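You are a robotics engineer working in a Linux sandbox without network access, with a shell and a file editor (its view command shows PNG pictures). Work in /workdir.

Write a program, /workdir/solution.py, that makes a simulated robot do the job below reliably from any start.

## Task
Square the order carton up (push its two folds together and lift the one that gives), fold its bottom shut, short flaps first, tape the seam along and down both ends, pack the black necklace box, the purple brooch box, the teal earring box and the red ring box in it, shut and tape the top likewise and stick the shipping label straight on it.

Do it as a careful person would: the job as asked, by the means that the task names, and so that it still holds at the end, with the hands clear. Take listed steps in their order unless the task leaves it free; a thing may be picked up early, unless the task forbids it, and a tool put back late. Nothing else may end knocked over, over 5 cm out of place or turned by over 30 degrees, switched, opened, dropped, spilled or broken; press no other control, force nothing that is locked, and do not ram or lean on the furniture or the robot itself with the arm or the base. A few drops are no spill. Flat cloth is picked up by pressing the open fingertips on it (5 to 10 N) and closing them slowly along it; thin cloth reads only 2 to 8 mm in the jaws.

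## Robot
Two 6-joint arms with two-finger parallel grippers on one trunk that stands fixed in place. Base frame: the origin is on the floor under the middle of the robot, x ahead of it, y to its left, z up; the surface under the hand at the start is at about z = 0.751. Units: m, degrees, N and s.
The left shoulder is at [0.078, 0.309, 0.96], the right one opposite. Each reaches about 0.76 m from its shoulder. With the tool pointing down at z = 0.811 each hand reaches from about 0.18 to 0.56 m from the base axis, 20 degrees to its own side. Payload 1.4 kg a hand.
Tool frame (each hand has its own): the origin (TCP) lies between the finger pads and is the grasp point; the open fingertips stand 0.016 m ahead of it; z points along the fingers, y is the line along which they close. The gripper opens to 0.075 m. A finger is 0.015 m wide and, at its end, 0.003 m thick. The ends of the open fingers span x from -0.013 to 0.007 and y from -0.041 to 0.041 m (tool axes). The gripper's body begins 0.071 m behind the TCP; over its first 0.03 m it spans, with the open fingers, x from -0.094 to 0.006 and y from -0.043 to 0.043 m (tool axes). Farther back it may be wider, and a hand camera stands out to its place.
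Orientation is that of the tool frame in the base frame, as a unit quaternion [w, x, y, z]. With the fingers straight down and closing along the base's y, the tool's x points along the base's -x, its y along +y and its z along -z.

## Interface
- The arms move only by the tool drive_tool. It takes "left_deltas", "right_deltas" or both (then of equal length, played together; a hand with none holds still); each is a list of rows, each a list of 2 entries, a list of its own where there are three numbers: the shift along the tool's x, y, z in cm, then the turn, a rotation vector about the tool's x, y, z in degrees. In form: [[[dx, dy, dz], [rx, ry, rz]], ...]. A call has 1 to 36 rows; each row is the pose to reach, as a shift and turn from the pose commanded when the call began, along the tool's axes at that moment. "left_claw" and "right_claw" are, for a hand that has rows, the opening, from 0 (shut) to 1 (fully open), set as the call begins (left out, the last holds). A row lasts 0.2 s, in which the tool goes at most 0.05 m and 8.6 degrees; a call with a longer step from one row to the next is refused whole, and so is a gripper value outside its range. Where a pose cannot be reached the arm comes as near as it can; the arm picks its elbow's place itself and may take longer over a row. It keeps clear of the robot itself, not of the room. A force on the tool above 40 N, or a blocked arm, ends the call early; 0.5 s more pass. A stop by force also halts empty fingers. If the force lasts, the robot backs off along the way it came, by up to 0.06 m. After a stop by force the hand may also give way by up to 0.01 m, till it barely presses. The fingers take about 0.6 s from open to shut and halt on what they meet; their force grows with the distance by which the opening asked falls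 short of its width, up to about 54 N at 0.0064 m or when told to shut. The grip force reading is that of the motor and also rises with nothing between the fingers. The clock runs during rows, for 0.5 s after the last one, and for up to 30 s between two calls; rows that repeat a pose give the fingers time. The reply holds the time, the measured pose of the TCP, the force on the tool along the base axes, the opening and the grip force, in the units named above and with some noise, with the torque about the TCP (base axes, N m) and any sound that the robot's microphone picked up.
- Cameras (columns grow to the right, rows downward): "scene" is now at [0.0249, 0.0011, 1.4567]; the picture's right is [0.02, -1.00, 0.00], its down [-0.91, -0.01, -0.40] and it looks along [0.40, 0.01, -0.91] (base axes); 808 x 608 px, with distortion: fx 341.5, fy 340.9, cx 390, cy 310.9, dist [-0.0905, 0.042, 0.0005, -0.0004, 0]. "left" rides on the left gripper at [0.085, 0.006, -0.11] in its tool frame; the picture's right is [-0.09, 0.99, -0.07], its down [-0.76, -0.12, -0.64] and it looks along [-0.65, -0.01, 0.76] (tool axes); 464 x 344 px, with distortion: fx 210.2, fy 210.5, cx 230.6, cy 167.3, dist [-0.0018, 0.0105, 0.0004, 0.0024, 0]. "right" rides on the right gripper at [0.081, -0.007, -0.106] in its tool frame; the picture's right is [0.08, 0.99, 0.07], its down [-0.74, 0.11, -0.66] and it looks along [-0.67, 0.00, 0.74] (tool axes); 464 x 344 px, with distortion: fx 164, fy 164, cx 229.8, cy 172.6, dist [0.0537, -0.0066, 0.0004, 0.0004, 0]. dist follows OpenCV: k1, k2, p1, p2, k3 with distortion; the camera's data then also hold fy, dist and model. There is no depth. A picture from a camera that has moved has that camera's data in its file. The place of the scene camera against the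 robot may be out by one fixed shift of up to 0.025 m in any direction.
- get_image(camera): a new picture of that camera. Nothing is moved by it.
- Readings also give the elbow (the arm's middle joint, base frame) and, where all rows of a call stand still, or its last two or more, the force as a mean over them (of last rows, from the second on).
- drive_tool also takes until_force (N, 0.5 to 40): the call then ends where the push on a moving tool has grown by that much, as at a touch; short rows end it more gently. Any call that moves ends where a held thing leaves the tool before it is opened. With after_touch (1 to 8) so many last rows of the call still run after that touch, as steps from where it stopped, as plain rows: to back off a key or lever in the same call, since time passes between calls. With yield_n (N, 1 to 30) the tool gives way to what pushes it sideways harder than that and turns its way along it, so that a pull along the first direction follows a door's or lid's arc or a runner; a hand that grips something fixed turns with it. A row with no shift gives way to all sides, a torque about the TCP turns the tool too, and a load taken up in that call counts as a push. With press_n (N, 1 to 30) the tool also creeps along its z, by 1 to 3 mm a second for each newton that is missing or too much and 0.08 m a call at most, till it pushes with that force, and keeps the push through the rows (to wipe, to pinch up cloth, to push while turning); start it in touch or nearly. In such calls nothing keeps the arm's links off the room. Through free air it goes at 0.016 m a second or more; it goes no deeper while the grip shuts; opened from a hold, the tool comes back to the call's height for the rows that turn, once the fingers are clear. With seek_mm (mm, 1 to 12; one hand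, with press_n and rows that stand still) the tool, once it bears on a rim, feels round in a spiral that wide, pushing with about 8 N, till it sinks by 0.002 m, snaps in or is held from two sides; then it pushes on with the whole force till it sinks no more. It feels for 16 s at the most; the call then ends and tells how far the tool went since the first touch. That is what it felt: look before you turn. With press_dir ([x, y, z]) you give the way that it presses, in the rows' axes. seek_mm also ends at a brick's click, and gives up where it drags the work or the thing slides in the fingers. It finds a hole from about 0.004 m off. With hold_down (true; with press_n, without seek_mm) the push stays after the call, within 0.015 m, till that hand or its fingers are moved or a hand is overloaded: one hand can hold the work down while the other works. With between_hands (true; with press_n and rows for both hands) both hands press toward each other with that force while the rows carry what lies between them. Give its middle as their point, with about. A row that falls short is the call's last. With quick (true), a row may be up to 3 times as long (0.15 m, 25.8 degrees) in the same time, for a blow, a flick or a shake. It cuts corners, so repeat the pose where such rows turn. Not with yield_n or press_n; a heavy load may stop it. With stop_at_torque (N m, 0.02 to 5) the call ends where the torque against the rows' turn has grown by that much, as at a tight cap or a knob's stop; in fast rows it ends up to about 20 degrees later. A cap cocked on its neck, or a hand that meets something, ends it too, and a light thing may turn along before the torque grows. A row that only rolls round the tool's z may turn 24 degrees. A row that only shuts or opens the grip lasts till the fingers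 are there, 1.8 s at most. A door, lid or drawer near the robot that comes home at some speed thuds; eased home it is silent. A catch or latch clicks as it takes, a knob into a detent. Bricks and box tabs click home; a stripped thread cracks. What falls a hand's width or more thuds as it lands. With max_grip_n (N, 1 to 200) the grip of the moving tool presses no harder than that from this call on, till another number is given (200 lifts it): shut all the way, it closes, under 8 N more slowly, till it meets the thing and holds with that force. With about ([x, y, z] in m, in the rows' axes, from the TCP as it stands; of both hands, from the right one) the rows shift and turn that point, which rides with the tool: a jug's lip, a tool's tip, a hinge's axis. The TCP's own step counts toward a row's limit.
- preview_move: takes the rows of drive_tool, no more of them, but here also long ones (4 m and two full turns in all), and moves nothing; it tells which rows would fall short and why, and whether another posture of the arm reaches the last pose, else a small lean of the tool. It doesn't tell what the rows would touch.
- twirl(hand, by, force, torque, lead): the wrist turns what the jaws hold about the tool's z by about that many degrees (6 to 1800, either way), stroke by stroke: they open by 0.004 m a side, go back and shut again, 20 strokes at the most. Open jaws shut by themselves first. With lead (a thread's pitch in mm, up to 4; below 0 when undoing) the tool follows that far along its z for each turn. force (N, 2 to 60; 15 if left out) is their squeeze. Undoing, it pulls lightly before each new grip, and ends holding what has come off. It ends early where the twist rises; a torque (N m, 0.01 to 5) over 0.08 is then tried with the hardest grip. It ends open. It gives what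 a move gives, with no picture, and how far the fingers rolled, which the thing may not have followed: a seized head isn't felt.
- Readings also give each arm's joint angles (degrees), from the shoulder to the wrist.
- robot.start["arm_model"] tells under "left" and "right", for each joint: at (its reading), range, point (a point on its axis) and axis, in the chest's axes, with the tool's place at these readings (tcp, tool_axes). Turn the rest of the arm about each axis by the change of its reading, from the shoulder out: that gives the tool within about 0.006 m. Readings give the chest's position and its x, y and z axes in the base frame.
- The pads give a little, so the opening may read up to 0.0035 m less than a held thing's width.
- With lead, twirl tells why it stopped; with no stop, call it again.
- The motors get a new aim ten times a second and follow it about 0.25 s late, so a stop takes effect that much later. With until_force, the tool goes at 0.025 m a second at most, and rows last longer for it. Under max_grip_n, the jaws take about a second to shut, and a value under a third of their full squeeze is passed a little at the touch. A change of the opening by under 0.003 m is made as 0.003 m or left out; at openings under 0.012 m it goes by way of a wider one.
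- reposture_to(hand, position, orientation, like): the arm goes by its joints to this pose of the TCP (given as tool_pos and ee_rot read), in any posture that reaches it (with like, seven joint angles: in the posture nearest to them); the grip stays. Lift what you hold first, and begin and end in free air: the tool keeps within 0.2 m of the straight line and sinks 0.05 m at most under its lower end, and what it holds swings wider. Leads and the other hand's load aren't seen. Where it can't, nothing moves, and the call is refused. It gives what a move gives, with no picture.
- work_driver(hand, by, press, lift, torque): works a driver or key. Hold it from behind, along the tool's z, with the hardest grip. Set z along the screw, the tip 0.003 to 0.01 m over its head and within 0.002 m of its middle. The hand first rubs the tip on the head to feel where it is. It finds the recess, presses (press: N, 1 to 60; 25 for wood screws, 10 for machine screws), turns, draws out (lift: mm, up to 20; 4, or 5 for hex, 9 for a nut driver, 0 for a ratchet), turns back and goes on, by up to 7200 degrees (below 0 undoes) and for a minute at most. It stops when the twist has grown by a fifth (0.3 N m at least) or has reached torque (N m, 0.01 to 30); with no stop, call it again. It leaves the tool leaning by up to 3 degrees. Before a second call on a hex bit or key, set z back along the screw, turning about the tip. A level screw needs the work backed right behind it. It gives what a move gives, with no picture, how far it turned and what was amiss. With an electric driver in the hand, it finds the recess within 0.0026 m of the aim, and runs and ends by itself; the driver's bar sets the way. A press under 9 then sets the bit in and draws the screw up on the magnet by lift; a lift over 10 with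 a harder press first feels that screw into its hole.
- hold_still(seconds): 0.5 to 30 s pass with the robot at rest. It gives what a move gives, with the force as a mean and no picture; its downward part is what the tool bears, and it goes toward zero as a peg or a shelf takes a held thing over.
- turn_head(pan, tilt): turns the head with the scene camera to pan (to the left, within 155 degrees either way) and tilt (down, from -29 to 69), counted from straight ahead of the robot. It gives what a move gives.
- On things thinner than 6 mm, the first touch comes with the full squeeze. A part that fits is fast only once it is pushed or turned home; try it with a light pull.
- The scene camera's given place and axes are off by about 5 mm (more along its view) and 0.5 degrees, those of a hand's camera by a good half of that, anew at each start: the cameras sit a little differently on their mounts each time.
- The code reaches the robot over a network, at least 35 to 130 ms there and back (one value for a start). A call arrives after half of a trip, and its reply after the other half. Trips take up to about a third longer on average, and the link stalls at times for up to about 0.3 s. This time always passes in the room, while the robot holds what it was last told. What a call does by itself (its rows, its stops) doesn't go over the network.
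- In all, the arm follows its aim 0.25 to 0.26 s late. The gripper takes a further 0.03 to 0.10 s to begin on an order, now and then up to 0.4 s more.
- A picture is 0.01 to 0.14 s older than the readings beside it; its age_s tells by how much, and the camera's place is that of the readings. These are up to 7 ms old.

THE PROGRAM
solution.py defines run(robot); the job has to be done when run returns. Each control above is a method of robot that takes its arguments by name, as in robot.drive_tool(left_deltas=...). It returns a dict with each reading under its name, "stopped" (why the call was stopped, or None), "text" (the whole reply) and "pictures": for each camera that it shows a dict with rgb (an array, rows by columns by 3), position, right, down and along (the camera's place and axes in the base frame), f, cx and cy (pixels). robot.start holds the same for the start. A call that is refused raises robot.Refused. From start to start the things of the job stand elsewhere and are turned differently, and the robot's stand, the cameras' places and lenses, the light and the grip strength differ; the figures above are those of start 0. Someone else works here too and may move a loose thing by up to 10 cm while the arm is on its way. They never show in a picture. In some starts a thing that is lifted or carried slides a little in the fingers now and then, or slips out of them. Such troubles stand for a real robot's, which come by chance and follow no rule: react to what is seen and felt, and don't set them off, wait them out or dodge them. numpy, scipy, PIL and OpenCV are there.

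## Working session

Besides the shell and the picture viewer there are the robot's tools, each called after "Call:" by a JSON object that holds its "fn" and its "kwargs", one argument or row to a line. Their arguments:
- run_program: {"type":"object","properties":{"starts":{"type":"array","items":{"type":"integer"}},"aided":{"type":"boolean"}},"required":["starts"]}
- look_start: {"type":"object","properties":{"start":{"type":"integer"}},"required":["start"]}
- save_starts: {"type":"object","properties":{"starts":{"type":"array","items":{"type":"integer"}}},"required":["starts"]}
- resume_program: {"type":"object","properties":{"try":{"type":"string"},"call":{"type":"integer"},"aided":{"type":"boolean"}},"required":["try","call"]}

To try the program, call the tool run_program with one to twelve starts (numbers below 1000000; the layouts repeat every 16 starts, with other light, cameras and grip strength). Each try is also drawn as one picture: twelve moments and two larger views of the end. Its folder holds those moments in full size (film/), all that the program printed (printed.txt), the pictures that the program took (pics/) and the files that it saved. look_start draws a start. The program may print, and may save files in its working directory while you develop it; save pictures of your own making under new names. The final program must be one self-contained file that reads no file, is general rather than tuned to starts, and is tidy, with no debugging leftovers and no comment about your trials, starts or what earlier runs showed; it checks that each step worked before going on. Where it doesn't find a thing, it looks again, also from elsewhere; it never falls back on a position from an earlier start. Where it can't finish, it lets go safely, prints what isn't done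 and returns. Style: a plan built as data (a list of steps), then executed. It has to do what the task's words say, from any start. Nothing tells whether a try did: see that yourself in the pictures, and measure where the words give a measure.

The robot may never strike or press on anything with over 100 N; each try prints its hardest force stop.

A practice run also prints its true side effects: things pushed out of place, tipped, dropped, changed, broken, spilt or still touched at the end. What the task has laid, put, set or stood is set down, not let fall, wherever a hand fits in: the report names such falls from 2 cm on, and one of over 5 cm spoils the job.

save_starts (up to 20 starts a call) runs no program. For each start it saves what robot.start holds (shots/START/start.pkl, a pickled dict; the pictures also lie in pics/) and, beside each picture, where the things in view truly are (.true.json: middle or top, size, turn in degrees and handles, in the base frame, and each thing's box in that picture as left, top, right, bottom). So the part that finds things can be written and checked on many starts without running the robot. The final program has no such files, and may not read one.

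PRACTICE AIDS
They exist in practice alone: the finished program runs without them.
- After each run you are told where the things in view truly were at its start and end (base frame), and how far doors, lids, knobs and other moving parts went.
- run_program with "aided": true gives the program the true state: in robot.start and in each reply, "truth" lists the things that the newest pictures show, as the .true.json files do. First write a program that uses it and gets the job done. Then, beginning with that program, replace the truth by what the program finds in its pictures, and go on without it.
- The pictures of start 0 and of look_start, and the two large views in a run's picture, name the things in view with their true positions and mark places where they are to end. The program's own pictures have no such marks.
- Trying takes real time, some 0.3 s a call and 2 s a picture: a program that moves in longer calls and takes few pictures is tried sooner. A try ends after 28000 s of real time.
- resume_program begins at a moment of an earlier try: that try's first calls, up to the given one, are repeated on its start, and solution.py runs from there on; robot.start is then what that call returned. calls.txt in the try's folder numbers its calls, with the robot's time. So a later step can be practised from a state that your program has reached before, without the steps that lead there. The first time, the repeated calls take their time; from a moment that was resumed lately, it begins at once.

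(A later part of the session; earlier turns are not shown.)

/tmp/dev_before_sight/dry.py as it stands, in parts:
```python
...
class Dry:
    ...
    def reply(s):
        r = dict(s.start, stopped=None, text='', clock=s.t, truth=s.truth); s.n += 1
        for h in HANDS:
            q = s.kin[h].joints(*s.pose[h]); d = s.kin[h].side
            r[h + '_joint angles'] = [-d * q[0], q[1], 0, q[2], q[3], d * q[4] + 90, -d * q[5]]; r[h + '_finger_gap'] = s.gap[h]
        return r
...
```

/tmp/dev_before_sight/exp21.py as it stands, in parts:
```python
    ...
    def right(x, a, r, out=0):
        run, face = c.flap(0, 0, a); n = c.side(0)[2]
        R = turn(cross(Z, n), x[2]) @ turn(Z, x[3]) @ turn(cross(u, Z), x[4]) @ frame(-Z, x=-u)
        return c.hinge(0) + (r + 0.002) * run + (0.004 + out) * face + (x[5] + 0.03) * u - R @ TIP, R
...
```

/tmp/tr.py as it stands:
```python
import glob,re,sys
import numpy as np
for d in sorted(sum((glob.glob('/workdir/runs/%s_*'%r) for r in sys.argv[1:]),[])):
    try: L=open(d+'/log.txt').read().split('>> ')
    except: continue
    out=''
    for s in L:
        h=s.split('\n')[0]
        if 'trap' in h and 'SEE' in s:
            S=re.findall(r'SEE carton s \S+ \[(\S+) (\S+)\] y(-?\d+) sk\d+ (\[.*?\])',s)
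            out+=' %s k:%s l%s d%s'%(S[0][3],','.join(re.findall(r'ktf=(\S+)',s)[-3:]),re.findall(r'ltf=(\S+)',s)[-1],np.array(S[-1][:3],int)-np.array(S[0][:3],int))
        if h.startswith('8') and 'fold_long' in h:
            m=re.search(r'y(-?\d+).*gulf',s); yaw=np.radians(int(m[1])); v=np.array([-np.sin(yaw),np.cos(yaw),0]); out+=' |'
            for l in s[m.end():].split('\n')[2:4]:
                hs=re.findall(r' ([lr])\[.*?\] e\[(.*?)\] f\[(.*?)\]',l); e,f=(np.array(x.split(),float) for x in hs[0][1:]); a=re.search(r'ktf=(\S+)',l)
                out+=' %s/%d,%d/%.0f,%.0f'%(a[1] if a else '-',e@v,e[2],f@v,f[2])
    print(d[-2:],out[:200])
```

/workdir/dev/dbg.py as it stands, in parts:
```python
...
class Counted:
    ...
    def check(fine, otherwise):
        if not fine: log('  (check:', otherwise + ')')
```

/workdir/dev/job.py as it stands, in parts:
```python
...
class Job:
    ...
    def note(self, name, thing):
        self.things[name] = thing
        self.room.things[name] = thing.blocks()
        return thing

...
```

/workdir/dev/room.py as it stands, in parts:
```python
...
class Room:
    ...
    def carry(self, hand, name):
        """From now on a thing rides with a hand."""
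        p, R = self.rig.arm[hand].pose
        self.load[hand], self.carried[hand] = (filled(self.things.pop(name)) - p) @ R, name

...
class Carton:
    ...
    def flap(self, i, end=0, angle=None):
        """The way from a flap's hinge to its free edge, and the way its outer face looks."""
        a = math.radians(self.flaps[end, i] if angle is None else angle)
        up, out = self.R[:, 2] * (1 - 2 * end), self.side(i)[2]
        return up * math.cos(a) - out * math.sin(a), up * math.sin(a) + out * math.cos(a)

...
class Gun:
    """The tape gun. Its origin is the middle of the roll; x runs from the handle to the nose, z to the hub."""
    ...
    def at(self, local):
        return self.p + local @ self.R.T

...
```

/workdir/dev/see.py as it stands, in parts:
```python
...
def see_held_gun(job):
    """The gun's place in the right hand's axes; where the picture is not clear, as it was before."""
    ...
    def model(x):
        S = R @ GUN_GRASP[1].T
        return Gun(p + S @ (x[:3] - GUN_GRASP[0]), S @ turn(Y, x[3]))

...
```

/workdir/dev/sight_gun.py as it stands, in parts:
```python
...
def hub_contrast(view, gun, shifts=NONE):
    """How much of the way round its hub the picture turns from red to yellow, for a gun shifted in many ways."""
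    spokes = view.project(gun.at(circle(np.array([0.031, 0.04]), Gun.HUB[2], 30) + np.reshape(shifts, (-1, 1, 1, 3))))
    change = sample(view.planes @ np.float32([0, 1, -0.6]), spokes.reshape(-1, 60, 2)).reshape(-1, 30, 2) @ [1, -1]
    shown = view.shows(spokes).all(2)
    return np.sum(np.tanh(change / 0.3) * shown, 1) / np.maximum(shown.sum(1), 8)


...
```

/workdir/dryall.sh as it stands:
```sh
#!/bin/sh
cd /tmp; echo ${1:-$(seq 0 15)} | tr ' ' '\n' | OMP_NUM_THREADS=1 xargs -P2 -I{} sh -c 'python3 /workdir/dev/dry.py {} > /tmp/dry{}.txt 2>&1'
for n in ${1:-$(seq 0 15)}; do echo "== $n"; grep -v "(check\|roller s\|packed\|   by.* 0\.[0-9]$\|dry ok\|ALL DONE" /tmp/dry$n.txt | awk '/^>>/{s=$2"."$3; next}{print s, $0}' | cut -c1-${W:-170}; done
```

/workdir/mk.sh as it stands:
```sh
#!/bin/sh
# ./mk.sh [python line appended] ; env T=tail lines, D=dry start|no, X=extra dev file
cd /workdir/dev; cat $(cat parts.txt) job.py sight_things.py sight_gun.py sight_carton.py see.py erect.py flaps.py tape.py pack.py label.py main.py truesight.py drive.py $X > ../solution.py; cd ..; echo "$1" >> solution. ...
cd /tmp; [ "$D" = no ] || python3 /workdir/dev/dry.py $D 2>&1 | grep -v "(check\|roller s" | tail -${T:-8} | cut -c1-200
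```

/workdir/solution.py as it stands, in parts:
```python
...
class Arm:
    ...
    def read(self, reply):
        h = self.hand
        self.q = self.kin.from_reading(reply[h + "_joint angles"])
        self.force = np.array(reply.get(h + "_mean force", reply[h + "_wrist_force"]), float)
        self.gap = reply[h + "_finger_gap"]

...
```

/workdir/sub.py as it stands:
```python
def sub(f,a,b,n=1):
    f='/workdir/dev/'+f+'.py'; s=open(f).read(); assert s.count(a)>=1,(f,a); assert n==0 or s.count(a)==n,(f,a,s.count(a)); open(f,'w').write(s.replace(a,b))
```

```bash
cd /workdir && grep -n "force" dev/dbg.py | cut -c1-200; cat > /tmp/e.py <<'E'
from sub import sub
sub('see', '''    """The gun's place in the right hand's axes; where the picture is not clear, as it was before."""
''', '''    """Find the gun's place in the right hand and tell whether it sits well. With no hub to be seen, it hangs by its handle's end."""
''')
sub('see', '''    if miss < 0.00015:
        job.held = Gun((gun.p - p) @ R, R.T @ gun.R)
    return job.held
''', '''    sits_well = hub_contrast(view, gun)[0] > min(0.6, miss / 0.00011)
    gun = job.note("gun", gun if sits_well else model(np.array([0.06, 0, -0.033, 0])))
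    job.held = Gun((gun.p - p) @ R, R.T @ gun.R)
    job.room.carry("right", "gun")
    return sits_well
''')
sub('tape', '''        right.at = see_held_gun(job).at(Gun.ROLLER)
''', '''        check(see_held_gun(job), GUN_SLID)
        right.at = job.held.at(Gun.ROLLER)
''')
sub('tape', '''    see_held_gun(job)
    swept''', '''    check(see_held_gun(job), GUN_SLID)
    swept''')
sub('tape', '''NO_TAPE = "no tape runs off the gun"
''', '''NO_TAPE, GUN_SLID = "no tape runs off the gun", "the tape gun has slid in the hand"
''')
sub('tape', '''    arm, home, held = job.arm["right"], job.gun_home, see_held_gun(job)
''', '''    if not see_held_gun(job):
        job.fallen.add("gun")
    arm, home, held = job.arm["right"], job.gun_home, job.held
''')
sub('rig', '''        self.force = np.array(reply.get(h + "_mean force", reply[h + "_wrist_force"]), float)
''', '')
E
PYTHONPATH=. python3 /tmp/e.py
```

```text
(no output)
```

```bash
cd /workdir && sed -i 's/min(0.6, miss \/ 0.00011)/min(0.4, miss \/ 0.00011)/' dev/see.py && D=no ./mk.sh "RESUME=((91,78),366); UNTIL=(8,5); BYE=1"
```

```text
(no output)
```

Call:
{"fn": "resume_program", "kwargs": {
  "try": "091_start78",
  "call": 366,
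  "aided": true
}}

```text
start 78: the program ran to its end; ended at 691 s after 41 calls; force stops 0; side effects: none; picture: runs/092_start78/film.png
truly, at the start (base frame, m): order carton middle [0.486, -0.214, 0.757], turned -106.0 degrees; black necklace box middle [0.437, 0.129, 0.77], turned 14.0 degrees; order carton inside top [0.446, -0.202, 0.831], turned -106.0 degrees; purple brooch box middle [0.405, 0.022, 0.772], turned -95.0 degrees; teal earring box middle [0.542, 0.036, 0.771], turned -88.0 degrees; red ring box middle [0.607, 0.113, 0.776], turned -99.0 degrees; shipping label middle [0.685, -0.004, 0.831], turned -90.0 degrees; order carton left bottom flap middle [0.417, -0.161, 0.763], turned to 0.0 degrees (shut 90.0, open 0.0); order carton front bottom flap middle [0.405, -0.191, 0.757], turned to 0.0 degrees (shut 90.0, open 0.0); order carton back bottom flap middle [0.366, -0.331, 0.766], turned to 0.0 degrees (shut 90.0, open 0.0); order carton left wall middle [0.495, -0.182, 0.763], turned to 2.0 degrees (shut 90.0, open 0.0); order carton back wall middle [0.447, -0.353, 0.766], turned to 178.0 degrees (shut 90.0, open 0.0); order carton left top flap middle [0.573, -0.204, 0.763], turned to 0.0 degrees (shut 90.0, open 0.0); order carton front top flap middle [0.568, -0.236, 0.757], turned to 0.0 degrees (shut 90.0, open 0.0); order carton back top flap middle [0.528, -0.376, 0.766], turned to 0.0 degrees (shut 90.0, open 0.0)
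truly, at the end (base frame, m): order carton middle [0.412, -0.273, 0.805], turned 136.0 degrees; black necklace box middle [0.408, -0.224, 0.776], turned 40.0 degrees; purple brooch box middle [0.446, -0.171, 0.778], turned -134.0 degrees; teal earring box middle [0.528, -0.22, 0.777], turned 46.0 degrees; shipping label middle [0.685, -0.004, 0.831], turned -90.0 degrees
truly, parts that move: order carton left bottom flap turns from 90 (shut) to 0 (open) degrees: 0 at the start, 0 to 165.4 on the way, 89.7 at the end; order carton front bottom flap turns from 90 (shut) to 0 (open) degrees: 0 at the start, -1.1 to 90.4 on the way, 90 at the end; order carton back bottom flap turns from 90 (shut) to 0 (open) degrees: 0 at the start, -13.2 to 90.3 on the way, 90 at the end; order carton left wall turns from 90 (shut) to 0 (open) degrees: 2 at the start, 2 to 135 on the way, 87.3 at the end; order carton back wall turns from 90 (shut) to 0 (open) degrees: 178 at the start, 45 to 178 on the way, 92.7 at the end; order carton left top flap turns from 90 (shut) to 0 (open) degrees: 0 at the start, -0.9 to 128.6 on the way, 90 at the end; order carton front top flap turns from 90 (shut) to 0 (open) degrees: 0 at the start, -1.9 to 90.3 on the way, 90.3 at the end; order carton back top flap turns from 90 (shut) to 0 (open) degrees: 0 at the start, -3.1 to 90.3 on the way, 90.3 at the end
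```

```bash
cd /workdir && ./lq 92/78 "8 2" 36 200 | tail -24; D=no ./mk.sh "RESUME=((91,69),140); UNTIL=(2,4); BYE=1"
```

```text
#375 r[423 -164 944] e[0 1 -1] f[0 0 -1] C[0.419,-0.26,0.805] y133 ltf=81 rtf=88
#376 r[265 -504 1013] e[0 1 -3] f[-1 0 3] C[0.418,-0.26,0.805] y133
#377 l[428 -127 878] e[2 3 0] f[0 -1 -4] g2.1 C[0.418,-0.261,0.805] y133 ktf=61 ltf=86 rtf=89
#378 l[427 -126 874] e[1 4 -4] f[0 0 -3] g28.2 ktf=54 ltf=85
#379 l[421 -140 879] e[1 2 2] f[-1 -3 -5] g28.5 C[0.416,-0.269,0.805] y134 ktf=53
#380 l[420 -141 879] e[0 0 1] f[-1 -2 -4] g39.8 ktf=47 ltf=84
#381 l[423 -149 877] e[10 4 12] f[1 -3 -8] g39.7 ktf=74 ltf=88
#382 l[415 -150 928] e[-1 0 -4] f[-2 3 2] g39.5 C[0.413,-0.273,0.805] y137 ktf=36 ltf=83 rtf=88
#383 l[318 424 1018] e[-2 3 -1] f[0 0 0] g39.5 gun[0.541,-0.578,0.785] y25 t0 ktf=35 ltf=82
 SEE carton s 0.61 [458 -217] y-43 sk94 [1 87 36 90] ERR [0 -1 -1] 0.3 sk1 [0 5 1 1]
>> 8 3 right_gun
>> 8 4 fold_long_flaps
#385 l[513 -134 904] e[1 1 -1] f[0 -1 0] g54.6
#386 r[378 -296 878] e[0 0 0] f[0 0 0]
 SEE carton s 0.60 [458 -216] y-43 sk94 [1 87 36 93] ERR [0 -1 -1] 0.4 sk1 [1 5 1 4] here 0.62 gulf 0
#388 l[502 -147 889] e[3 2 0] f[1 -2 -1] g54.6 r[395 -279 869] e[1 -1 -1] f[1 0 0]
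#389 l[503 -148 884] e[8 6 5] f[0 -4 -4] g54.4 r[395 -279 869] e[1 0 -1] f[1 1 0] ktf=36
#390 l[482 -164 854] e[-7 -5 3] f[0 0 -7] g55.0 r[395 -279 868] e[1 -1 -2] f[1 1 0] C[0.412,-0.274,0.805] y137 ftf=1.7 ktf=90 ltf=90 rtf=90
#391 l[483 -164 854] e[-3 -1 3] f[2 -2 -10] g55.0 r[390 -280 917] e[-2 1 -1] f[0 0 1] ftf=1.5
#392 l[481 -166 854] e[-5 -3 4] f[-1 -3 -9] g55.0 r[402 -266 916] e[-1 2 1] f[3 3 -1] ftf=14
#393 l[482 -165 855] e[-4 -2 4] f[-1 -4 -9] g55.0 r[410 -260 908] e[-2 -1 0] f[4 4 -2] ftf=27
#394 l[481 -166 855] e[-5 -3 4] f[-1 -4 -9] g55.0 r[419 -250 898] e[-1 0 -1] f[4 3 -3] C[0.413,-0.274,0.805] y137 ftf=44
#395 l[482 -165 854] e[-4 -2 4] f[-1 -3 -9] g55.0 r[425 -244 888] e[-2 -1 -2] f[4 3 -3] ftf=60
#396 l[482 -165 855] e[-4 -2 4] f[-1 -3 -9] g55.0 r[430 -240 875] e[-1 1 -2] f[3 2 -3] ftf=78
```

Call:
{"fn": "resume_program", "kwargs": {
  "try": "091_start69",
  "call": 140,
  "aided": true
}}

```text
start 69: the program ran to its end; ended at 264 s after 24 calls; force stops 0; side effects: none; picture: runs/093_start69/film.png
truly, at the start (base frame, m): order carton middle [0.475, -0.264, 0.758], turned -75.0 degrees; black necklace box middle [0.454, 0.093, 0.771], turned 178.0 degrees; order carton inside top [0.435, -0.275, 0.832], turned -75.0 degrees; purple brooch box middle [0.391, -0.053, 0.773], turned -123.0 degrees; teal earring box middle [0.516, -0.046, 0.772], turned -81.0 degrees; red ring box middle [0.558, 0.049, 0.777], turned -83.0 degrees; shipping label middle [0.644, -0.043, 0.832], turned -112.0 degrees; order carton left bottom flap middle [0.389, -0.253, 0.764], turned to 0.0 degrees (shut 90.0, open 0.0); order carton front bottom flap middle [0.394, -0.286, 0.758], turned to 0.0 degrees (shut 90.0, open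 0.0); order carton left wall middle [0.467, -0.232, 0.764], turned to 2.0 degrees (shut 90.0, open 0.0); order carton back bottom flap middle [0.432, -0.426, 0.767], turned to 0.0 degrees (shut 90.0, open 0.0); order carton left top flap middle [0.545, -0.211, 0.764], turned to 0.0 degrees (shut 90.0, open 0.0); order carton front top flap middle [0.557, -0.242, 0.758], turned to 0.0 degrees (shut 90.0, open 0.0); order carton back wall middle [0.513, -0.404, 0.767], turned to 178.0 degrees (shut 90.0, open 0.0); flower brooch middle [0.652, 0.35, 0.761], turned 176.0 degrees; order carton back top flap middle [0.594, -0.382, 0.767], turned to 0.0 degrees (shut 90.0, open 0.0)
truly, at the end (base frame, m): black necklace box middle [0.454, 0.093, 0.771], turned 178.0 degrees; purple brooch box middle [0.395, 0.214, 0.773], turned -89.0 degrees; teal earring box middle [0.375, 0.131, 0.772], turned -78.0 degrees; red ring box middle [0.558, 0.049, 0.777], turned -83.0 degrees; shipping label middle [0.644, -0.043, 0.832], turned -112.0 degrees
truly, parts that move: order carton left bottom flap turns from 90 (shut) to 0 (open) degrees: 0 at the start, 0 to 161.8 on the way, 90 at the end; order carton front bottom flap turns from 90 (shut) to 0 (open) degrees: 0 at the start, -8.6 to 90.3 on the way, 90.3 at the end; order carton left wall turns from 90 (shut) to 0 (open) degrees: 2 at the start, 2 to 135 on the way, 87.3 at the end; order carton back bottom flap turns from 90 (shut) to 0 (open) degrees: 0 at the start, -9 to 90.3 on the way, 90.3 at the end; order carton left top flap turns from 90 (shut) to 0 (open) degrees: 0 at the start, -0.4 to 0 on the way, -0.3 at the end; order carton front top flap turns from 90 (shut) to 0 (open) degrees: 0 at the start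, -2.7 to 1.6 on the way, 1.1 at the end; order carton back wall turns from 90 (shut) to 0 (open) degrees: 178 at the start, 45 to 178 on the way, 92.7 at the end; order carton back top flap turns from 90 (shut) to 0 (open) degrees: 0 at the start, -0.7 to 5.5 on the way, 0.6 at the end
```

```bash
cd /workdir; ./lq 93/69 "2 3" 16 200 | tail -12; ./lq 91/66 "8 2" 14 200 | tail -6; python3 /tmp/tr.py 080 088 | cut -c1-110; grep -n "def trap_short" -A48 dev/flaps.py | tail -16
```

```text
 SEE carton s 0.56 [436 -194] y-47 sk89 [1 93 -3 87] ERR [3 -2 -1] -0.3 sk1 [1 2 -2 2] here 0.56 gulf 0
#144 l[510 -111 963] e[0 1 -6] f[0 0 0] g55.1 r[365 -250 939] e[-2 0 -2] f[1 1 -1] kbf=-1.2
#145 l[502 -117 966] e[3 6 -5] f[-2 -3 -2] g54.8 r[366 -249 940] e[-1 1 -2] f[2 2 0] C[0.38,-0.241,0.877] y-47 t89 ftf=0 kbf=8 rbf=88
#146 l[493 -130 961] e[3 2 -3] f[-3 -4 -4] g54.8 r[366 -249 940] e[-1 0 -2] f[3 3 0] C[0.379,-0.242,0.877] y-48 fbf=1 ftf=1.6 kbf=26
#147 l[482 -140 950] e[0 -1 -2] f[-3 -3 -5] g54.8 r[366 -249 940] e[-1 0 -2] f[3 2 0] kbf=50 rbf=89
#148 l[469 -147 921] e[-7 -3 -2] f[0 0 -7] g55.4 r[367 -249 940] e[0 0 -2] f[1 1 0] C[0.38,-0.241,0.877] y-48 ftf=1.3 kbf=90 lbf=90 rbf=90
#149 l[469 -147 922] e[-4 1 -1] f[1 -1 -8] g55.4 r[364 -253 987] e[-1 -1 -2] f[0 0 0] C[0.38,-0.242,0.877] y-48 rtf=1
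#150 l[468 -147 923] e[-5 0 -1] f[-2 -3 -8] g55.4 r[376 -240 985] e[-1 0 -1] f[4 3 -1] C[0.379,-0.242,0.877] y-48 fbf=14
#151 l[468 -148 923] e[-5 -1 0] f[-2 -3 -8] g55.1 r[384 -232 977] e[-2 -1 -2] f[5 4 -3] C[0.38,-0.241,0.877] y-48 fbf=28 ktf=1
#152 l[468 -148 923] e[-5 0 0] f[-3 -3 -8] g55.1 r[394 -223 967] e[-1 0 -4] f[4 3 -3] fbf=48 ftf=1
#153 l[468 -147 923] e[-5 0 0] f[-2 -2 -8] g55.4 r[400 -218 957] e[-2 -2 -5] f[4 4 -5] fbf=63
#154 l[468 -148 923] e[-4 0 0] f[-2 -2 -7] g55.4 r[404 -215 944] e[-1 -2 -4] f[2 3 -5] fbf=81
#402 r[419 -169 858] e[1 -1 -1] f[0 0 -2] ltf=94 rtf=98
#403 l[427 -118 899] e[-1 0 0] f[-2 3 -2] g2.1 C[0.4,-0.263,0.804] y131 ktf=33
#404 r[410 -164 945] e[0 0 -1] f[0 0 -1] C[0.404,-0.263,0.804] y132 ltf=81 rtf=88
#405 r[259 -504 1018] e[-2 0 0] f[0 0 1]
#406 l[414 -129 878] e[0 0 -1] f[-1 0 -3] g2.1 C[0.402,-0.263,0.804] y132 ktf=60 ltf=86 rtf=89
#407 l[413 -129 876] e[-1 0 -3] f[0 0 -3] g28.3 ktf=51 ltf=85
53 
54  [1 69 -1 75] k:86,42,41 l83 d[ 0 -1  1] | 43/2,2/-1,-3 70/3,-3/-2,-5
57  [1 72 -2 66] k:52,80,38 l82 d[-3 -7  1] | 43/4,4/-2,-2 79/-7,-3/-2,-5
75 
53  [1 69 -2 72] k:52,90,44 l84 d[0 0 1] | 75/-2,-2/-1,-4 90/-2,-1/-1,-6
55  [1 69 -3 72] k:55,75,35 l82 d[-3 -3  2] | 47/3,3/-2,-3 77/-5,-1/-2,-5
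56  [1 69 -3 66] k:54,79,38 l82 d[-3 -3  2] | 50/1,-2/-1,-2 80/-7,-6/-1,-4
58  [1 66 -1 66] k:54,74,35 l82 d[-2 -9  2] | 39/6,6/-3,-4 75/-3,-2/-2,-5
61 
62  [1 72 -2 72] k:55,65,32 l81 d[ -5 -10   3] | 48/4,0/-2,-3 70/2,0/-3,-7
63  [1 72 -2 78] k:52,86,42 l83 d[-2 -2  1] | 48/2,1/-1,-2 81/-4,-6/-1,-4
75  [1 69 -2 72] k:53,89,43 l84 d[-2 -1  1] | 73/1,-3/-2,-4 90/0,-2/-0,-6
168-    job.move({"left": [pinch(x, a) for a in (5, 10, 15, 20, 27, 34)]}, push={"left": -4 * Z})
169-    job.move({"right": [bar(x, 0.04), bar(x, 0.09)]}, push={"right": [NONE] * 2})
170-    job.expect(c.folded(0, 85, 34, 85))
171-    job.park("right")
172-    job.move({"left": [pinch(x, a) for a in (42, 51, 60)]})
173-    for gap, stages in ((0.028, [(48, 56), (32, 62)]), (STRADDLE, [(16, 69), (0, 76), (0, 83), (0, 90)])):
174-        job.jaws("left", gap)
175-        job.move({"left": [push(gap, twist, a, 0.056 - twist / 8000) for twist, a in stages]}, step=0.007,
176-                 push={"left": [-4.5 * c.flap(2, 0, a)[1] for _, a in stages]})
177-    job.move({"left": [push(STRADDLE, 0, *where) for where in ((70, 0.056), (50, 0.056), (46, 0.085, 0.012))]}, step=0.012,
178-             push={"left": [NONE] * 3})
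179-    job.expect(c.folded(0, 86, 52, 86))
180-    job.park()
181-    check(see_carton(job).flaps[0, 2] > 20, "the far long flap does not hold the short ones down")
182-
183-
```

```bash
cd /workdir && cat > /tmp/e.py <<'E'
from sub import sub
sub('flaps', '0.056 - twist / 8000', '0.061 - twist / 6000')
sub('flaps', '[-4.5 * c.flap(2, 0, a)[1] for _, a in stages]', '[-4.5 * c.flap(2, 0, min(a, 72))[1] for _, a in stages]')
E
PYTHONPATH=. python3 /tmp/e.py; D=no ./mk.sh "RESUME=((91,78),366); UNTIL=(8,3); BYE=1"
```

```text
(no output)
```

Call:
{"fn": "resume_program", "kwargs": {
  "try": "091_start78",
  "call": 366,
  "aided": true
}}

```text
start 78: the program ran to its end; ended at 655 s after 20 calls; force stops 0; side effects: none; picture: runs/094_start78/film.png
truly, at the start (base frame, m): order carton middle [0.486, -0.214, 0.757], turned -106.0 degrees; black necklace box middle [0.437, 0.129, 0.77], turned 14.0 degrees; order carton inside top [0.446, -0.202, 0.831], turned -106.0 degrees; purple brooch box middle [0.405, 0.022, 0.772], turned -95.0 degrees; teal earring box middle [0.542, 0.036, 0.771], turned -88.0 degrees; red ring box middle [0.607, 0.113, 0.776], turned -99.0 degrees; shipping label middle [0.685, -0.004, 0.831], turned -90.0 degrees; order carton left bottom flap middle [0.417, -0.161, 0.763], turned to 0.0 degrees (shut 90.0, open 0.0); order carton front bottom flap middle [0.405, -0.191, 0.757], turned to 0.0 degrees (shut 90.0, open 0.0); order carton back bottom flap middle [0.366, -0.331, 0.766], turned to 0.0 degrees (shut 90.0, open 0.0); order carton left wall middle [0.495, -0.182, 0.763], turned to 2.0 degrees (shut 90.0, open 0.0); order carton back wall middle [0.447, -0.353, 0.766], turned to 178.0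 degrees (shut 90.0, open 0.0); order carton left top flap middle [0.573, -0.204, 0.763], turned to 0.0 degrees (shut 90.0, open 0.0); order carton front top flap middle [0.568, -0.236, 0.757], turned to 0.0 degrees (shut 90.0, open 0.0); order carton back top flap middle [0.528, -0.376, 0.766], turned to 0.0 degrees (shut 90.0, open 0.0)
truly, at the end (base frame, m): shipping label middle [0.685, -0.004, 0.831], turned -90.0 degrees
truly, parts that move: order carton left bottom flap turns from 90 (shut) to 0 (open) degrees: 0 at the start, 0 to 89.9 on the way, 89.8 at the end; order carton front bottom flap turns from 90 (shut) to 0 (open) degrees: 0 at the start, 0 to 0 on the way, 0 at the end; order carton back bottom flap turns from 90 (shut) to 0 (open) degrees: 0 at the start, 0 to 0 on the way, 0 at the end; order carton left wall turns from 90 (shut) to 0 (open) degrees: 2 at the start, 2 to 87.4 on the way, 87.4 at the end; order carton back wall turns from 90 (shut) to 0 (open) degrees: 178 at the start, 92.6 to 178 on the way, 92.6 at the end; order carton left top flap turns from 90 (shut) to 0 (open) degrees: 0 at the start, 0 to 104.9 on the way, 82.8 at the end; order carton front top flap turns from 90 (shut) to 0 (open) degrees: 0 at the start, 0 to 0.4 on the way, 0.4 at the end; order carton back top flap turns from 90 (shut) to 0 (open) degrees: 0 at the start, -1.2 to 82.7 on the way, 39.5 at the end
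```

```bash
cd /workdir && ./lq 94/78 "8 2" 24 200 | tail -10
```

```text
#376 r[265 -503 1014] e[0 2 -2] f[-1 0 2]
#377 l[428 -126 878] e[2 4 0] f[-1 0 -3] g2.1 C[0.417,-0.261,0.805] y133 ktf=61 ltf=86 rtf=89
#378 l[427 -127 875] e[1 3 -3] f[0 0 -3] g28.3 ktf=53 ltf=85
#379 l[419 -143 880] e[1 1 0] f[-1 -2 -5] g28.5 C[0.415,-0.271,0.805] y134 ktf=54 ltf=86
#380 l[418 -144 879] e[0 0 0] f[-2 -1 -4] g39.8 ktf=49 ltf=85
#381 l[412 -158 874] e[3 -2 9] f[0 -3 -7] g39.7 ktf=83 ltf=89 rtf=90
#382 l[415 -150 928] e[-1 0 -4] f[-1 1 2] g39.5 ktf=40 ltf=83 rtf=89
#383 l[318 422 1019] e[-2 1 0] f[0 0 0] g39.5
 SEE carton s 0.61 [463 -217] y-46 sk94 [1 87 39 90] ERR [0 -1 -1] 0.2 sk1 [1 4 0 1]
#385 l[20 530 1587] e[2 -1 -2] f[0 2 2] g39.5 r[20 -531 1586] e[-4 0 -1] f[0 0 0]
```

```bash
cd /workdir && grep -n "see_held_gun" dev/truesight.py dev/dry.py dev/dbg.py | cut -c1-220; ./dryall.sh "11" 2>&1 | tail -8 | cut -c1-200
```

```text
dev/truesight.py:20:    def see_held_gun(job): job.held = Gun(-GUN_GRASP[1].T @ GUN_GRASP[0], GUN_GRASP[1].T); return job.held
dev/truesight.py:23:    globals().update(see_held_gun=see_held_gun, see_held_label=see_held_label, see_carton=lambda job: job.carton, check_unmoved=lambda job: None, see_gun=lambda job, *a: job.things['gun'],
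== 11
```

```bash
cd /workdir && D=no ./mk.sh "BYE=1"; python3 -c "
import ast; ast.parse(open('solution.py').read()); print('ok')"
```

```text
ok
```

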